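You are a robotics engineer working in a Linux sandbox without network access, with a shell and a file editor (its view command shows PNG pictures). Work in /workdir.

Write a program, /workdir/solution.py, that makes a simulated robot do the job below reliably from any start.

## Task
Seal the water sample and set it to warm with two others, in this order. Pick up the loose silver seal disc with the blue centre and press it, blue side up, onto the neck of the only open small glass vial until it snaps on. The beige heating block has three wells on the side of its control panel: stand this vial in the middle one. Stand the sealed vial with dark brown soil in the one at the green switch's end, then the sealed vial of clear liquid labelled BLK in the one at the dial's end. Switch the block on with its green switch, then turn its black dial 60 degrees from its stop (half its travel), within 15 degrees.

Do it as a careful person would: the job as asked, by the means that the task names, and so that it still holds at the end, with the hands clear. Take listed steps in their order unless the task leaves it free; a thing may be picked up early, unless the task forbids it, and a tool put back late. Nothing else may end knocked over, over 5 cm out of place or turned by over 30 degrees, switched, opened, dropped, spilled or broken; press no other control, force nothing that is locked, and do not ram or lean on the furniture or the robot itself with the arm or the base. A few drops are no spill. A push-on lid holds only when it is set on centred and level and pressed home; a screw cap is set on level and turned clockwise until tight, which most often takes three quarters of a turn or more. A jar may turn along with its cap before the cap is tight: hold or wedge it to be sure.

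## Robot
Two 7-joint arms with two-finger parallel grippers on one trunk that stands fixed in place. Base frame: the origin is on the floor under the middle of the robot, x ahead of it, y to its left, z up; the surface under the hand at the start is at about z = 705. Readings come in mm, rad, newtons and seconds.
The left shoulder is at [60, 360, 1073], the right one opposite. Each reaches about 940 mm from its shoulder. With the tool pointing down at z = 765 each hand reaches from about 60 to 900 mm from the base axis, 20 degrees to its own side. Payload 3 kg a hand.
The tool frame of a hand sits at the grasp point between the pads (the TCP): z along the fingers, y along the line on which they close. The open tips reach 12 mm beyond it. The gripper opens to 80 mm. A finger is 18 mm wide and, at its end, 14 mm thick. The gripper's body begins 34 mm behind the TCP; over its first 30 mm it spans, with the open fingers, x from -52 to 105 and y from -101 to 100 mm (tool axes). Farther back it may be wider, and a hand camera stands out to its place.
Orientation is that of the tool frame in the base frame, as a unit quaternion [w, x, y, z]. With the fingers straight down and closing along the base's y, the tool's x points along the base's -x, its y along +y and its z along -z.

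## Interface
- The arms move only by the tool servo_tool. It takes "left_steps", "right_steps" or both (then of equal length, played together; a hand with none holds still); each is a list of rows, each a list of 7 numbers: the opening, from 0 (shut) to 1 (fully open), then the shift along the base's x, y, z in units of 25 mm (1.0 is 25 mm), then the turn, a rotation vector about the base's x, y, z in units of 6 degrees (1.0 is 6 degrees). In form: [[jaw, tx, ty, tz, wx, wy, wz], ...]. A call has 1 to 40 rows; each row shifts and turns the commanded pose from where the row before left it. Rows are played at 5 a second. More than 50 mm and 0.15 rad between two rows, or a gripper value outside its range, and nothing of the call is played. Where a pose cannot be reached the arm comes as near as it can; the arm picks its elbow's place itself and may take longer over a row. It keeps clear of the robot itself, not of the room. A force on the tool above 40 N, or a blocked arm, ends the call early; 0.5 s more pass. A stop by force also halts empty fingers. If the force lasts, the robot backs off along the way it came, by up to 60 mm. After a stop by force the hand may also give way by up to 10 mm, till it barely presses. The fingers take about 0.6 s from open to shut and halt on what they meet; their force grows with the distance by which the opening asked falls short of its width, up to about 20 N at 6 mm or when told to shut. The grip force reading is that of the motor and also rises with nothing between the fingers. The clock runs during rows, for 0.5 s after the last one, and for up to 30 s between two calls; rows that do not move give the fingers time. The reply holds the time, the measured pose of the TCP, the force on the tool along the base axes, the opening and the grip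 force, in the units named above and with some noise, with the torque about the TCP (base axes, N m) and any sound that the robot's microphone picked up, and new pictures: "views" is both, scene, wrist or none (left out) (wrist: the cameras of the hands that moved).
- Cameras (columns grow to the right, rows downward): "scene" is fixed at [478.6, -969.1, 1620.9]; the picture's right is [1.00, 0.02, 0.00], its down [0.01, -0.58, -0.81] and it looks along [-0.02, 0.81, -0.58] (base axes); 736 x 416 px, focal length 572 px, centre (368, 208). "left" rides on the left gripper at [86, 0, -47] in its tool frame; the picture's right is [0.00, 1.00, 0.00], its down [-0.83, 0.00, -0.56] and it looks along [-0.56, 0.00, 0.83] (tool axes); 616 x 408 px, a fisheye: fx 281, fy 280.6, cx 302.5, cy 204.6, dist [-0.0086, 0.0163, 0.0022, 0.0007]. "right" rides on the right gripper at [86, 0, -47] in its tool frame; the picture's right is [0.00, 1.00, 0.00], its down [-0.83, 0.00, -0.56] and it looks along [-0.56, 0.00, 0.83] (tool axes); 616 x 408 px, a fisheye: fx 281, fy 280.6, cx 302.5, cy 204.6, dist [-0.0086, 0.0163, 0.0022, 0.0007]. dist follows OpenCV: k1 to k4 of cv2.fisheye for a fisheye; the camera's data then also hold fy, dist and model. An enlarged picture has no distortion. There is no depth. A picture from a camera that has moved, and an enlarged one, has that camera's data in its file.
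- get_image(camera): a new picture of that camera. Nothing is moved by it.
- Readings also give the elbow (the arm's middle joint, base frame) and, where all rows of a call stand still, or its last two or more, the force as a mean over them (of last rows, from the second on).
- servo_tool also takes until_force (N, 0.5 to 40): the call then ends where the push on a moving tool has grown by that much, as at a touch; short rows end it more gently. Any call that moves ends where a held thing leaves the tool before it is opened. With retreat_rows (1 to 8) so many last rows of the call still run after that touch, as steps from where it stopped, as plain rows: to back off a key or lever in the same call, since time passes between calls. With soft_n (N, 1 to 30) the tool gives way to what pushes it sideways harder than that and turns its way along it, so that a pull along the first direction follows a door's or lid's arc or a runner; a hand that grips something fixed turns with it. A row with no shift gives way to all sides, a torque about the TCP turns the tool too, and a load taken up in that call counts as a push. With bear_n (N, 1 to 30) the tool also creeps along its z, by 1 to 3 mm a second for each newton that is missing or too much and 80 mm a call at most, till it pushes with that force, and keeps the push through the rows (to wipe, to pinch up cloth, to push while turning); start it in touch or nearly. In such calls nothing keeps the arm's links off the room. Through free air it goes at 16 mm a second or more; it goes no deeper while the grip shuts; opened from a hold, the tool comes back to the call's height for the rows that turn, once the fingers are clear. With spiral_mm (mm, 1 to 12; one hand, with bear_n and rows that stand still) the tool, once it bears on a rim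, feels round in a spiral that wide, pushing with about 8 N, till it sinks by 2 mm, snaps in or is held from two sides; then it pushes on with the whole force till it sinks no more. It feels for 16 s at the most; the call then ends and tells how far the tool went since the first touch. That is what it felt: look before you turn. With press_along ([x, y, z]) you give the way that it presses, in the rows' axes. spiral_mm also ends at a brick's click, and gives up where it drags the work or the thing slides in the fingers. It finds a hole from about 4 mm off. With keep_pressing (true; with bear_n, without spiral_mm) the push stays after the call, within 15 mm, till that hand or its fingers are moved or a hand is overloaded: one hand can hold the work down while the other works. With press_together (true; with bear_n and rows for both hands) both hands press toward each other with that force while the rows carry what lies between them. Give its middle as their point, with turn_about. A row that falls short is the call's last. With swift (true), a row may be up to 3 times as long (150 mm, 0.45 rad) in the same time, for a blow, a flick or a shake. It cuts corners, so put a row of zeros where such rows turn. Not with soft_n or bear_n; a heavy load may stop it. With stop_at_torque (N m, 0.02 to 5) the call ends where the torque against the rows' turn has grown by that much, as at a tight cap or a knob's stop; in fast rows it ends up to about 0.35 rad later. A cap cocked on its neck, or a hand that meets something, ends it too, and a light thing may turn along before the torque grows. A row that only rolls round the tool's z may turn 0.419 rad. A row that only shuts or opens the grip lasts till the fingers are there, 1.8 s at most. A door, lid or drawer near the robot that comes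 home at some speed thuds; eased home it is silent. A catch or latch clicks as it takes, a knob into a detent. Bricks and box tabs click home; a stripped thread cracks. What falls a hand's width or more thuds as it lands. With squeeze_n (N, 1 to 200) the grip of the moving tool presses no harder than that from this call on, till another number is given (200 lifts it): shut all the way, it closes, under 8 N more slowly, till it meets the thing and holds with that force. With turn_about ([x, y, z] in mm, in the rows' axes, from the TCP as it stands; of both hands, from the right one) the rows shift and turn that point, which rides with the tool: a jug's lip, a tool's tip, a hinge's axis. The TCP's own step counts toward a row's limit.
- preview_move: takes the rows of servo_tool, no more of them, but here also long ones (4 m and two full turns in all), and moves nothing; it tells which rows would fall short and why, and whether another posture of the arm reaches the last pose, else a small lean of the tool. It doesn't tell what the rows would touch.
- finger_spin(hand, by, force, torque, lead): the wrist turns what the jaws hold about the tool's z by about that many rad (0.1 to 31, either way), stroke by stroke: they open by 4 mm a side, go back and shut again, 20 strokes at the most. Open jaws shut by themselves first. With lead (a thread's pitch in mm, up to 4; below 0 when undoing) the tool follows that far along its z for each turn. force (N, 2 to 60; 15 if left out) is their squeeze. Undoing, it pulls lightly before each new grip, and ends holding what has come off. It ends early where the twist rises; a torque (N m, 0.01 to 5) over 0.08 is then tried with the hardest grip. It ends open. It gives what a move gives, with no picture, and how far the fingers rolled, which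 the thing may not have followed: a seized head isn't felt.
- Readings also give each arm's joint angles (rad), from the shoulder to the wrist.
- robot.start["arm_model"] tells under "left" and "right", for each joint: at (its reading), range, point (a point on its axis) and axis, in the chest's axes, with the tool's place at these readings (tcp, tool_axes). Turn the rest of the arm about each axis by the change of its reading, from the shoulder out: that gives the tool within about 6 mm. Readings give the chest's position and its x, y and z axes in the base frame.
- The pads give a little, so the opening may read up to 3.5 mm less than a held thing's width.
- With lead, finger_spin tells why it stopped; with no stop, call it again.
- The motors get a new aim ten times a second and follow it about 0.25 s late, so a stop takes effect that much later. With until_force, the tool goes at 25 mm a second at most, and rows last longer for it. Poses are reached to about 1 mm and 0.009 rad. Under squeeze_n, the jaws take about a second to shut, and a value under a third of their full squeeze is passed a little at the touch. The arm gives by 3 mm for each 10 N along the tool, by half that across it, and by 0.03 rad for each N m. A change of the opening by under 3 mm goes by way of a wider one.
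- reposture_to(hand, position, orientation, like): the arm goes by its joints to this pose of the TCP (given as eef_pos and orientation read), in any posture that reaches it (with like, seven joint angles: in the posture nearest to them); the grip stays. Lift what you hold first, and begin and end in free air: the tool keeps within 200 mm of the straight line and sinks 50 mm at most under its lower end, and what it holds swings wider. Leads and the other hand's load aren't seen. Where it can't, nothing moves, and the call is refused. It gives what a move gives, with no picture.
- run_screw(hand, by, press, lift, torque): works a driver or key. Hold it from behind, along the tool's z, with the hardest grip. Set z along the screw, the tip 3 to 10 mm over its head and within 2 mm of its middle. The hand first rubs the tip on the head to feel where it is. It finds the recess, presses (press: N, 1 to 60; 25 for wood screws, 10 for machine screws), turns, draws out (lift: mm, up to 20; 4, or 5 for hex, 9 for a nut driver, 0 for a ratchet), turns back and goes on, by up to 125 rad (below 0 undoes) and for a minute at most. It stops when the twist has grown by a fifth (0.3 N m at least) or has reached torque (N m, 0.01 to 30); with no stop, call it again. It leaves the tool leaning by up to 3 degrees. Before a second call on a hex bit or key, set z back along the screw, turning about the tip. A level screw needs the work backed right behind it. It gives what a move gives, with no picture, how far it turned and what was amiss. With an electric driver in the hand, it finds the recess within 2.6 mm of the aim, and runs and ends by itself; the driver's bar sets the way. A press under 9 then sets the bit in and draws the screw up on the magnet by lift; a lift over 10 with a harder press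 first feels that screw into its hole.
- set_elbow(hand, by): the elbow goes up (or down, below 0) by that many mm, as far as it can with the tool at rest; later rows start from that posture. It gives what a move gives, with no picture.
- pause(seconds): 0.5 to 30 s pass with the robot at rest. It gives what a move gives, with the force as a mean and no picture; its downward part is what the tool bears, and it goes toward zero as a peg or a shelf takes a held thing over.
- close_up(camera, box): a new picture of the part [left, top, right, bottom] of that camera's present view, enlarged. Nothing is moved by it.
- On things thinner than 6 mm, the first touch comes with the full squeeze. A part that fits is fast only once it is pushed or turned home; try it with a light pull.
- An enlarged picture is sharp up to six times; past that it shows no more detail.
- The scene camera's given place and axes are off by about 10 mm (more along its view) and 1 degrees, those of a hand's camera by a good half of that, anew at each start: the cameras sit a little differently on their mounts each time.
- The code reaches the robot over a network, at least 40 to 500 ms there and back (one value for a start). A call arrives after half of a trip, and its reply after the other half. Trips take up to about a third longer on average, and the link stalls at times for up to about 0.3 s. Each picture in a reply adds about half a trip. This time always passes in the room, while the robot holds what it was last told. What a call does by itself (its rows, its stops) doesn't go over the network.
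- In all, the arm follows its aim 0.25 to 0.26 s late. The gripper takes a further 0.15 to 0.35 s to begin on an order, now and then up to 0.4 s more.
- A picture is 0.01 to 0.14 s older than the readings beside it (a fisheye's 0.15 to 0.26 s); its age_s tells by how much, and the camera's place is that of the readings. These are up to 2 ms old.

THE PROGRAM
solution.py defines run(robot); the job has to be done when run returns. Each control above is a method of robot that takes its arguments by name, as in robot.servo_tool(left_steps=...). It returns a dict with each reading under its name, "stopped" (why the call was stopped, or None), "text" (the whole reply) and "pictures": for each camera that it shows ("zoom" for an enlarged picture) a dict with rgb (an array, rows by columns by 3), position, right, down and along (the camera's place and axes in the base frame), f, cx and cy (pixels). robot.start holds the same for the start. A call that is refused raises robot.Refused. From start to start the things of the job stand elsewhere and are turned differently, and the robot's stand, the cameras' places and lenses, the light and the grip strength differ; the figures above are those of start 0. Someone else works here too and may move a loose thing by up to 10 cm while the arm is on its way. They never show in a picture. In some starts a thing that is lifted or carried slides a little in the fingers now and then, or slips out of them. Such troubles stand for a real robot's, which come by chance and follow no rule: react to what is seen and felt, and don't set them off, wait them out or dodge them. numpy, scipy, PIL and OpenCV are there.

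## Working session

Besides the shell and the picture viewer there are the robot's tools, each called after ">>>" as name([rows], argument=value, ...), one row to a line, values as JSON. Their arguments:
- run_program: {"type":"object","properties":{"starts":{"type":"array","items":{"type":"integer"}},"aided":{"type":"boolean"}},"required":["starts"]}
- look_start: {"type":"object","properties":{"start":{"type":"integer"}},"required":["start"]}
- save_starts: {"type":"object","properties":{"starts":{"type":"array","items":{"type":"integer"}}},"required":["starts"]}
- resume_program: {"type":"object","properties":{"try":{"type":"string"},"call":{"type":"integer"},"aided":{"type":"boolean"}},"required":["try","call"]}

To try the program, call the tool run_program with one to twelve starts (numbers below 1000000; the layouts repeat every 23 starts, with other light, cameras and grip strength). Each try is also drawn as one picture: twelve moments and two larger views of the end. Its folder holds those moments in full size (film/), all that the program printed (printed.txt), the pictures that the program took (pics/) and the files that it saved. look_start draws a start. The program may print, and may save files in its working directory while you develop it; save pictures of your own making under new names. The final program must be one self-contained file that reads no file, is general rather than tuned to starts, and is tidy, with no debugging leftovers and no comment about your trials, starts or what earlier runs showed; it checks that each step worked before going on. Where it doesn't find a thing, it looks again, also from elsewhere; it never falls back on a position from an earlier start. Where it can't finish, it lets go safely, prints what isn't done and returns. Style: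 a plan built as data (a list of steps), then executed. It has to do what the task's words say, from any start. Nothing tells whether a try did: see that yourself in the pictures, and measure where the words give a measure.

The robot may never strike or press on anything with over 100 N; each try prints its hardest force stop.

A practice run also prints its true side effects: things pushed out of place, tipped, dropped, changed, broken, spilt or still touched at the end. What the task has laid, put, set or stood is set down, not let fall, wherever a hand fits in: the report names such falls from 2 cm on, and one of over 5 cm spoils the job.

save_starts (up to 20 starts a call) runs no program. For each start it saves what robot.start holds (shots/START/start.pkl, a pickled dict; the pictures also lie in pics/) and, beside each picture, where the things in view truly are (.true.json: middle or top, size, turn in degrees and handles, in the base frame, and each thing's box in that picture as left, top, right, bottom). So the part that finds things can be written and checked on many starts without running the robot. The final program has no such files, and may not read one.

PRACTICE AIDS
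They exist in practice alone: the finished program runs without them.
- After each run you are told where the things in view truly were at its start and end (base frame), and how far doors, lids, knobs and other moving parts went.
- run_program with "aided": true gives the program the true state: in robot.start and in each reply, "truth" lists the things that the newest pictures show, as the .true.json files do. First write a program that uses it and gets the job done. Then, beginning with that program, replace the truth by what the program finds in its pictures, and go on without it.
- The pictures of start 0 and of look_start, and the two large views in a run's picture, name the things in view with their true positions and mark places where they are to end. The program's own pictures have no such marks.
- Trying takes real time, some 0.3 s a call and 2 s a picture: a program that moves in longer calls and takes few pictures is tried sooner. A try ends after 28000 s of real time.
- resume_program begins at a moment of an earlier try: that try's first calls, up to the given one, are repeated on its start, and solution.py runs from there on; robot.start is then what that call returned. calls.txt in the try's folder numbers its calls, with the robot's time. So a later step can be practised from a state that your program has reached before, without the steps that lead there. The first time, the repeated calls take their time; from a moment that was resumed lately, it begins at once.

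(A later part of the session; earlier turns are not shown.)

```bash
cd /workdir && ls && ls runs dev tmp && cat dev/lib0.py && cat dev/e7.py
```

```text
dev
pics
runs
shots
solution.py
start0
tmp
dev:
e1.py
e2.py
e3.py
e4.py
e5.py
e6.py
e7.py
lib0.py

runs:
003_start0
004_start0
005_start0
006_start0
007_start0
008_start0
011_start9

tmp:
a.png
b.png
k2.py
k3.py
k4.py
kin.py
ls.py
mont.py
pr.sh
import numpy as np, cv2, pickle
from scipy.spatial.transform import Rotation as Rot
np.set_printoptions(precision=2,suppress=True,linewidth=160)
def ori(yaw,tilt,roll=0):
    return (Rot.from_euler('ZY',[yaw,-tilt],degrees=True).as_matrix()@np.diag([-1.,1,-1])@Rot.from_euler('z',roll,degrees=True).as_matrix())
def q2R(q): return Rot.from_quat([q[1],q[2],q[3],q[0]]).as_matrix()
def R2q(R):
    q=Rot.from_matrix(R).as_quat(); return [float(q[3]),float(q[0]),float(q[1]),float(q[2])]
class Arm:
    def __init__(s,robot,hand):
        s.r=robot;s.h=hand;s.last=robot.start;s.jaw=min(1,s.last[hand+'_gripper_width']/80);s.log=[]
    @property
    def p(s): return np.array(s.last[s.h+'_eef_pos'])
    @property
    def R(s): return q2R(s.last[s.h+'_orientation'])
    def say(s,tag=''):
        l=s.last;h=s.h
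        print(tag,'t',l['clock'],'p',s.p,'q',l[h+'_orientation'],'F',l[h+'_ft_force'],'w',l[h+'_gripper_width'],'gf',l[h+'_gripper_force'],'J',l[h+'_joint angles'],l['stopped'])
    def rows(s,rows,**k):
        s.last=s.r.servo_tool(**{s.h+'_steps':[[float(x) for x in r] for r in rows]},**k);return s.last
    def go(s,p=None,R=None,step=30,rstep=0.12,jaw=None,hold=0,**k):
        if jaw is not None: s.jaw=jaw
        d=np.zeros(3) if p is None else np.array(p,float)-s.p
        w=np.zeros(3) if R is None else Rot.from_matrix(R@s.R.T).as_rotvec()
        n=int(max(1,np.ceil(np.linalg.norm(d)/step),np.ceil(np.linalg.norm(w)/rstep)))
        rows=[[s.jaw,*(d/n/25),*(np.degrees(w)/n/6)]]*n+[[s.jaw,0,0,0,0,0,0]]*hold
        for i in range(0,len(rows),40): s.rows(rows[i:i+40],**k)
        s.say('go')
        if p is not None: print('   err',s.p-np.array(p),'' if R is None else np.degrees(Rot.from_matrix(s.R@R.T).as_rotvec()))
        return s.last
    def pic(s,cam=None,box=None,tag=''):
        cam=cam or s.h
        r=s.r.get_image(camera=cam) if box is None else s.r.close_up(camera=cam,box=[int(b) for b in box])
        p=list(r['pictures'].values())[0]
        s.log.append(dict(tag=tag,cam=cam,box=box,pic=p,p=s.p,R=s.R,reply={k:v for k,v in r.items() if k!='pictures'}))
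        return p
    def save(s,name='log.pkl'): pickle.dump(s.log,open(name,'wb'))
def project(pic,P):
    d=np.array(P,float)-pic['position'];x,y,z=d@pic['right'],d@pic['down'],d@pic['along']
    if pic.get('model')=='fisheye':
        r=np.hypot(x,y);t=np.arctan2(r,z);k=pic['dist'];td=t*(1+k[0]*t**2+k[1]*t**4+k[2]*t**6+k[3]*t**8)
        return np.array([pic['cx']+pic['f']*td*x/r,pic['cy']+pic['fy']*td*y/r]).T
    return np.array([pic['cx']+pic['f']*x/z,pic['cy']+pic['f']*y/z]).T
def box(uv,w,h=None):
    h=h or w*2/3
    return [uv[0]-w/2,uv[1]-h/2,uv[0]+w/2,uv[1]+h/2]
def extra(r):
    return [l for l in r['text'].split('\n') if not l.startswith(('left','right','chest','clock'))]
def settle(L,p,R=None,tol=0.5,n=8):
    p=np.array(p,float)
    for i in range(n):
        e=p-L.p
        if np.linalg.norm(e[:2])<tol and abs(e[2])<1: break
        g=1 if np.linalg.norm(e)>2.5 else 0.6
        w=np.zeros(3) if R is None else np.degrees(Rot.from_matrix(R@L.R.T).as_rotvec())*0.5
        k=int(np.linalg.norm(e)/15)+1
        L.rows([[L.jaw,*(g*e/25/k),*(w/6/k)]]*k)
    print('settled',i,L.p-p)
def truth(r,name):
    return [(t.get('centre'),t.get('tilt'),t.get('foot_top_z')) for t in r.get('truth',[]) if name in t['name']]
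def box(uv,w,h=None,W=616,H=408):
    h=h or w
    x=np.clip(uv[0]-w/2,0,W-w);y=np.clip(uv[1]-h/2,0,H-h)
    return [x,y,x+w,y+h]
def swing(L,p,a,b,n=None,**k):
    """yaw/tilt interpolation"""
    p0=L.p;p=np.array(p,float)
    n=n or int(max(np.linalg.norm(p-p0)/25,np.abs(np.subtract(a,b)).max()/6))+1
    rows=[];Rp=L.R
    for i in range(1,n+1):
        R=ori(*(np.array(a)+(np.array(b)-a)*i/n),180)
        rows.append([L.jaw,*((p-p0)/n/25),*(np.degrees(Rot.from_matrix(R@Rp.T).as_rotvec())/6)]);Rp=R
    print('preview',L.r.preview_move(left_steps=[[float(x) for x in r] for r in rows])['text'])
    L.rows(rows,**k);L.say('swing');print('  elbow',L.last['left_elbow'])
MOUNT=np.array([86,0,-47.])
def run(robot):
    L=Arm(robot,'left');Rr=Arm(robot,'right')
    T={t['name']:np.array(t.get('centre',t.get('top'))) for t in robot.start['truth']}
    Rr.go([380,-500,1080],ori(0,0))
    L.last=Rr.last
    cur=[(180,0)]
    def to(p,yaw,tilt):
        p0=L.p;p=np.array(p,float);a=np.array(cur[0],float);b=np.array([yaw,tilt],float)
        n=int(max(np.linalg.norm(p-p0)/35,np.linalg.norm(a-b)/6.5))+1
        rows=[];Rp=L.R
        for i in range(1,n+1):
            R=ori(*(a+(b-a)*i/n),180)
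            rows.append([L.jaw,*((p-p0)/n/25),*(np.degrees(Rot.from_matrix(R@Rp.T).as_rotvec())/6)]);Rp=R
        L.rows(rows+[[L.jaw]+[0]*6]);cur[0]=(yaw,tilt)
        L.log.append(dict(tag='move',reply={k:v for k,v in L.last.items() if k!='pictures'}))
        if L.last['stopped']: print(L.last['stopped'])
    def cam(C,yaw,tilt): to(np.array(C)-ori(yaw,tilt,180)@MOUNT,yaw,tilt)
    for C,yaw,tilt in [((380,170,1030),180,22),((330,-80,990),180,0),((430,-80,1000),120,30),((470,-30,1000),90,5),((490,130,1000),50,35)]:
        cam(C,yaw,tilt);L.pic(tag='survey')
    cam((740,100,1060),10,32);p=L.pic(tag='block_far')
    W=T['left front block well']+[21,-42,36]
    cam(W+[-15,0,165],0,32);p=L.pic(tag='block');L.pic(box=box(project(p,W),260),tag='block_zoom')
    D=T['block temperature dial'];S=T['heating block switch']
    cam((D+S)/2+[-40,0,210],0,40);p=L.pic(tag='panel');L.pic(box=box(project(p,D),100),tag='dial');L.pic(box=box(project(p,S),100),tag='switch')
    V=T['uncrimped water vial']*[1,1,0]+[0,0,780]
    cam(V+[0,0,200],90,20)
    cam(V+[-25,10,150],150,0);p=L.pic(tag='vial_far');L.pic(box=box(project(p,V),140),tag='vial_far_zoom')
    cam(V+[0,0,95],150,0);p=L.pic(tag='vial_top');L.pic(box=box(project(p,V),110),tag='vial_top_zoom')
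    L.jaw=.27
    to(V+[0,0,35],150,0);p=L.pic(tag='vial_side');L.pic(box=box(project(p,V-[0,0,15]),140),tag='vial_side_zoom')
    L.jaw=.5
    D=V+[-60,-100,-72]
    to(D+[0,0,110],150,0)
    to(D+[0,0,60],150,0);p=L.pic(tag='disc');L.pic(box=box(project(p,D),110),tag='disc_zoom')
    to(D+[0,0,150],150,0);L.pic(tag='end')
    L.save()
    open('truth0.pkl','wb').write(pickle.dumps(robot.start['truth']))
```

```bash
cd /workdir && ls runs/011_start9 runs/011_start9/pics && cat runs/011_start9/calls.txt | head -80; cat tmp/kin.py tmp/k3.py tmp/mont.py; nproc; python3 -c "import cv2, scipy, numpy; print(cv2.__version__, scipy.__version__, numpy.__version__)"
```

```text
runs/011_start9:
calls.txt
film
film.png
log.pkl
pics
printed.txt
solution.py
truth0.pkl

runs/011_start9/pics:
000_left.json
000_left.png
000_right.json
000_right.png
000_scene.json
000_scene.png
004_left.json
004_left.png
006_left.json
006_left.png
009_left.json
009_left.png
011_left.json
011_left.png
013_left.json
013_left.png
016_left.json
016_left.png
018_left.json
018_left.png
019_zoom.json
019_zoom.png
021_left.json
021_left.png
022_zoom.json
022_zoom.png
023_zoom.json
023_zoom.png
027_left.json
027_left.png
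028_zoom.json
028_zoom.png
030_left.json
030_left.png
031_zoom.json
031_zoom.png
034_left.json
034_left.png
035_zoom.json
035_zoom.png
038_left.json
038_left.png
039_zoom.json
039_zoom.png
041_left.json
041_left.png
1 3.2 s servo_tool
2 5.4 s servo_tool
3 5.5 s get_image
4 7.9 s servo_tool
5 8.0 s get_image
6 11.1 s servo_tool
7 11.2 s get_image
8 13.4 s servo_tool
9 13.5 s get_image
10 15.9 s servo_tool
11 16.0 s get_image
12 18.3 s servo_tool
13 18.4 s get_image
14 20.2 s servo_tool
15 20.3 s get_image
16 20.4 s close_up
17 22.1 s servo_tool
18 22.2 s get_image
19 22.3 s close_up
20 22.4 s close_up
21 26.3 s servo_tool
22 29.1 s servo_tool
23 29.2 s get_image
24 29.3 s close_up
25 30.6 s servo_tool
26 30.6 s get_image
27 30.8 s close_up
28 32.2 s servo_tool
29 32.3 s get_image
30 32.5 s close_up
31 34.1 s servo_tool
32 35.3 s servo_tool
33 35.4 s get_image
34 35.5 s close_up
35 37.0 s servo_tool
36 37.1 s get_image
import pickle,numpy as np
from scipy.spatial.transform import Rotation as Rot
from scipy.optimize import least_squares
st=pickle.load(open('/workdir/shots/0/start.pkl','rb'))
CH=np.array(st['chest position'])
def fk(hand,q,pts=False):
    m=st['arm_model'][hand]
    R=np.eye(3);t=np.zeros(3);P=[]
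    for i in range(7):
        a=np.array(m['axis'][i]);a/=np.linalg.norm(a);p=np.array(m['point'][i])
        P.append(R@p+t+CH)
        Ri=Rot.from_rotvec(a*(q[i]-m['at'][i])).as_matrix()
        t=t+R@(p-Ri@p);R=R@Ri
    out=R@np.array(m['tcp'])+t+CH, R@np.array(m['tool_axes']).T
    return out+(np.array(P),) if pts else out
def ik(hand,p,R,q0=None):
    m=st['arm_model'][hand];rg=np.array(m['range'])
    q0=np.array(m['at'] if q0 is None else q0)
    def f(q):
        a,b=fk(hand,q)
        return np.r_[a-p,200*Rot.from_matrix(b@R.T).as_rotvec(),0.3*(q-q0)]
    r=least_squares(f,np.clip(q0,rg[:,0]+1e-3,rg[:,1]-1e-3),bounds=(rg[:,0],rg[:,1]))
    return r.x,np.linalg.norm(r.fun[:6])
def ori(yaw,tilt,roll=0):
    R0=np.diag([-1.,1,-1])
    return Rot.from_euler('z',yaw,degrees=True).as_matrix()@Rot.from_euler('y',-tilt,degrees=True).as_matrix()@R0@Rot.from_euler('z',roll,degrees=True).as_matrix()
if __name__=='__main__':
    np.set_printoptions(precision=2,suppress=True,linewidth=150)
    print(ori(0,40))
    for P in [(881,18,812),(881,18,870)]:
      for yaw in [0,-10,-22]:
        for tilt in [20,30,35,40,45,50,60]:
            q,e=ik('left',np.array(P),ori(yaw,tilt,180),[0.3,0.8,0,1.2,0,2.4,-3.0])
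            print(P,yaw,tilt,round(e,1),q)
from kin import *
import json,cv2
np.set_printoptions(precision=2,suppress=True,linewidth=150)
def jac(q):
    p,R=fk('left',q);J=np.zeros((6,7))
    for i in range(7):
        d=q.copy();d[i]+=1e-5;a,b=fk('left',d)
        J[:3,i]=(a-p)/1e-5;J[3:,i]=Rot.from_matrix(b@R.T).as_rotvec()/1e-5
    return p,R,J
def track(q,poses):
    q=np.array(q,float)
    for P,Rr in poses:
        for k in range(3):
            p,R,J=jac(q);e=np.r_[P-p,Rot.from_matrix(Rr@R.T).as_rotvec()]
            q=q+np.linalg.pinv(J)@e
    return q
def sw(p0,p1,a,b,n=30):
    return [(np.array(p0)+(np.array(p1)-p0)*i/n,ori(*(np.array(a)+(np.array(b)-a)*i/n),180)) for i in range(1,n+1)]
q=track(st['arm_model']['left']['at'],sw([426.4,290.3,1091],[400.9,51.6,846.7],(180,0),(60,35)));print(q,'vs [0.552, 0.311, 0.351, 2.33, -0.846, 0.981, -0.543]')
q=track([0.471, 0.183, 0.311, 2.416, -0.838, 0.932, -0.67],sw([428.6,100.6,876.3],[831.7,111,876.6],(60,35),(0,35)));print(q,'vs [0.047, 0.913, 0.325, 1.401, -1.019, 0.408, -2.1]')
q=track([0.079, 0.616, 0.262, 1.787, -1.136, 0.325, -1.869],sw([745.2,110.3,909.7],[699.7,179.5,805.1],(0,35),(0,35)));print(q,'vs [0.168, 0.702, 0.007, 1.85, -1.696, 0.099, -1.311]')
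def ray(pic,u,v):
    x=(u-pic['cx'])/pic['f'];y=(v-pic['cy'])/pic['fy'];td=np.hypot(x,y);t=td;k=pic['dist']
    for i in range(10): t=td/(1+k[0]*t**2+k[1]*t**4+k[2]*t**6+k[3]*t**8)
    return np.sin(t)*(x*pic['right']+y*pic['down'])/td+np.cos(t)*pic['along']
for s,uvs in [(1,[(447,10),(432,150),(400,275)]),(9,[(416,10),(402,150)])]:
    pic=pickle.load(open(f'../shots/{s}/start.pkl','rb'))['pictures']['left']
    for u,v in uvs:
        d=ray(pic,u,v);print(s,pic['position']+d*(705-pic['position'][2])/d[2])
pic=st['pictures']['left']
for u,v in [(20,60),(200,10)]:
    d=ray(pic,u,v);print(pic['position']+d*(705-pic['position'][2])/d[2])
import sys,cv2,numpy as np
def mont(files,out,cols=2,scale=1.0):
    ims=[cv2.imread(f) if isinstance(f,str) else f for f in files]
    h=max(i.shape[0] for i in ims); w=max(i.shape[1] for i in ims)
    rows=(len(ims)+cols-1)//cols
    M=np.zeros((rows*h,cols*w,3),np.uint8)
    for k,i in enumerate(ims):
        M[k//cols*h:k//cols*h+i.shape[0],k%cols*w:k%cols*w+i.shape[1]]=i
    if scale!=1: M=cv2.resize(M,None,fx=scale,fy=scale,interpolation=cv2.INTER_AREA if scale<1 else cv2.INTER_CUBIC)
    cv2.imwrite(out,M)
if __name__=='__main__':
    mont(sys.argv[4:],sys.argv[1],int(sys.argv[2]),float(sys.argv[3]))
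2
4.12.0 1.16.1 2.3.5
```

```bash
cd /workdir && P=runs/011_start9/pics && python3 tmp/mont.py tmp/a.png 3 1.0 $P/004_left.png $P/006_left.png $P/009_left.png $P/011_left.png $P/013_left.png $P/016_left.png $P/018_left.png $P/021_left.png $P/027_left.png && python3 tmp/mont.py tmp/b.png 4 0.7 $P/019_zoom.png $P/022_zoom.png $P/023_zoom.png $P/028_zoom.png $P/031_zoom.png $P/035_zoom.png $P/039_zoom.png $P/034_left.png
```

```text
(no output)
```

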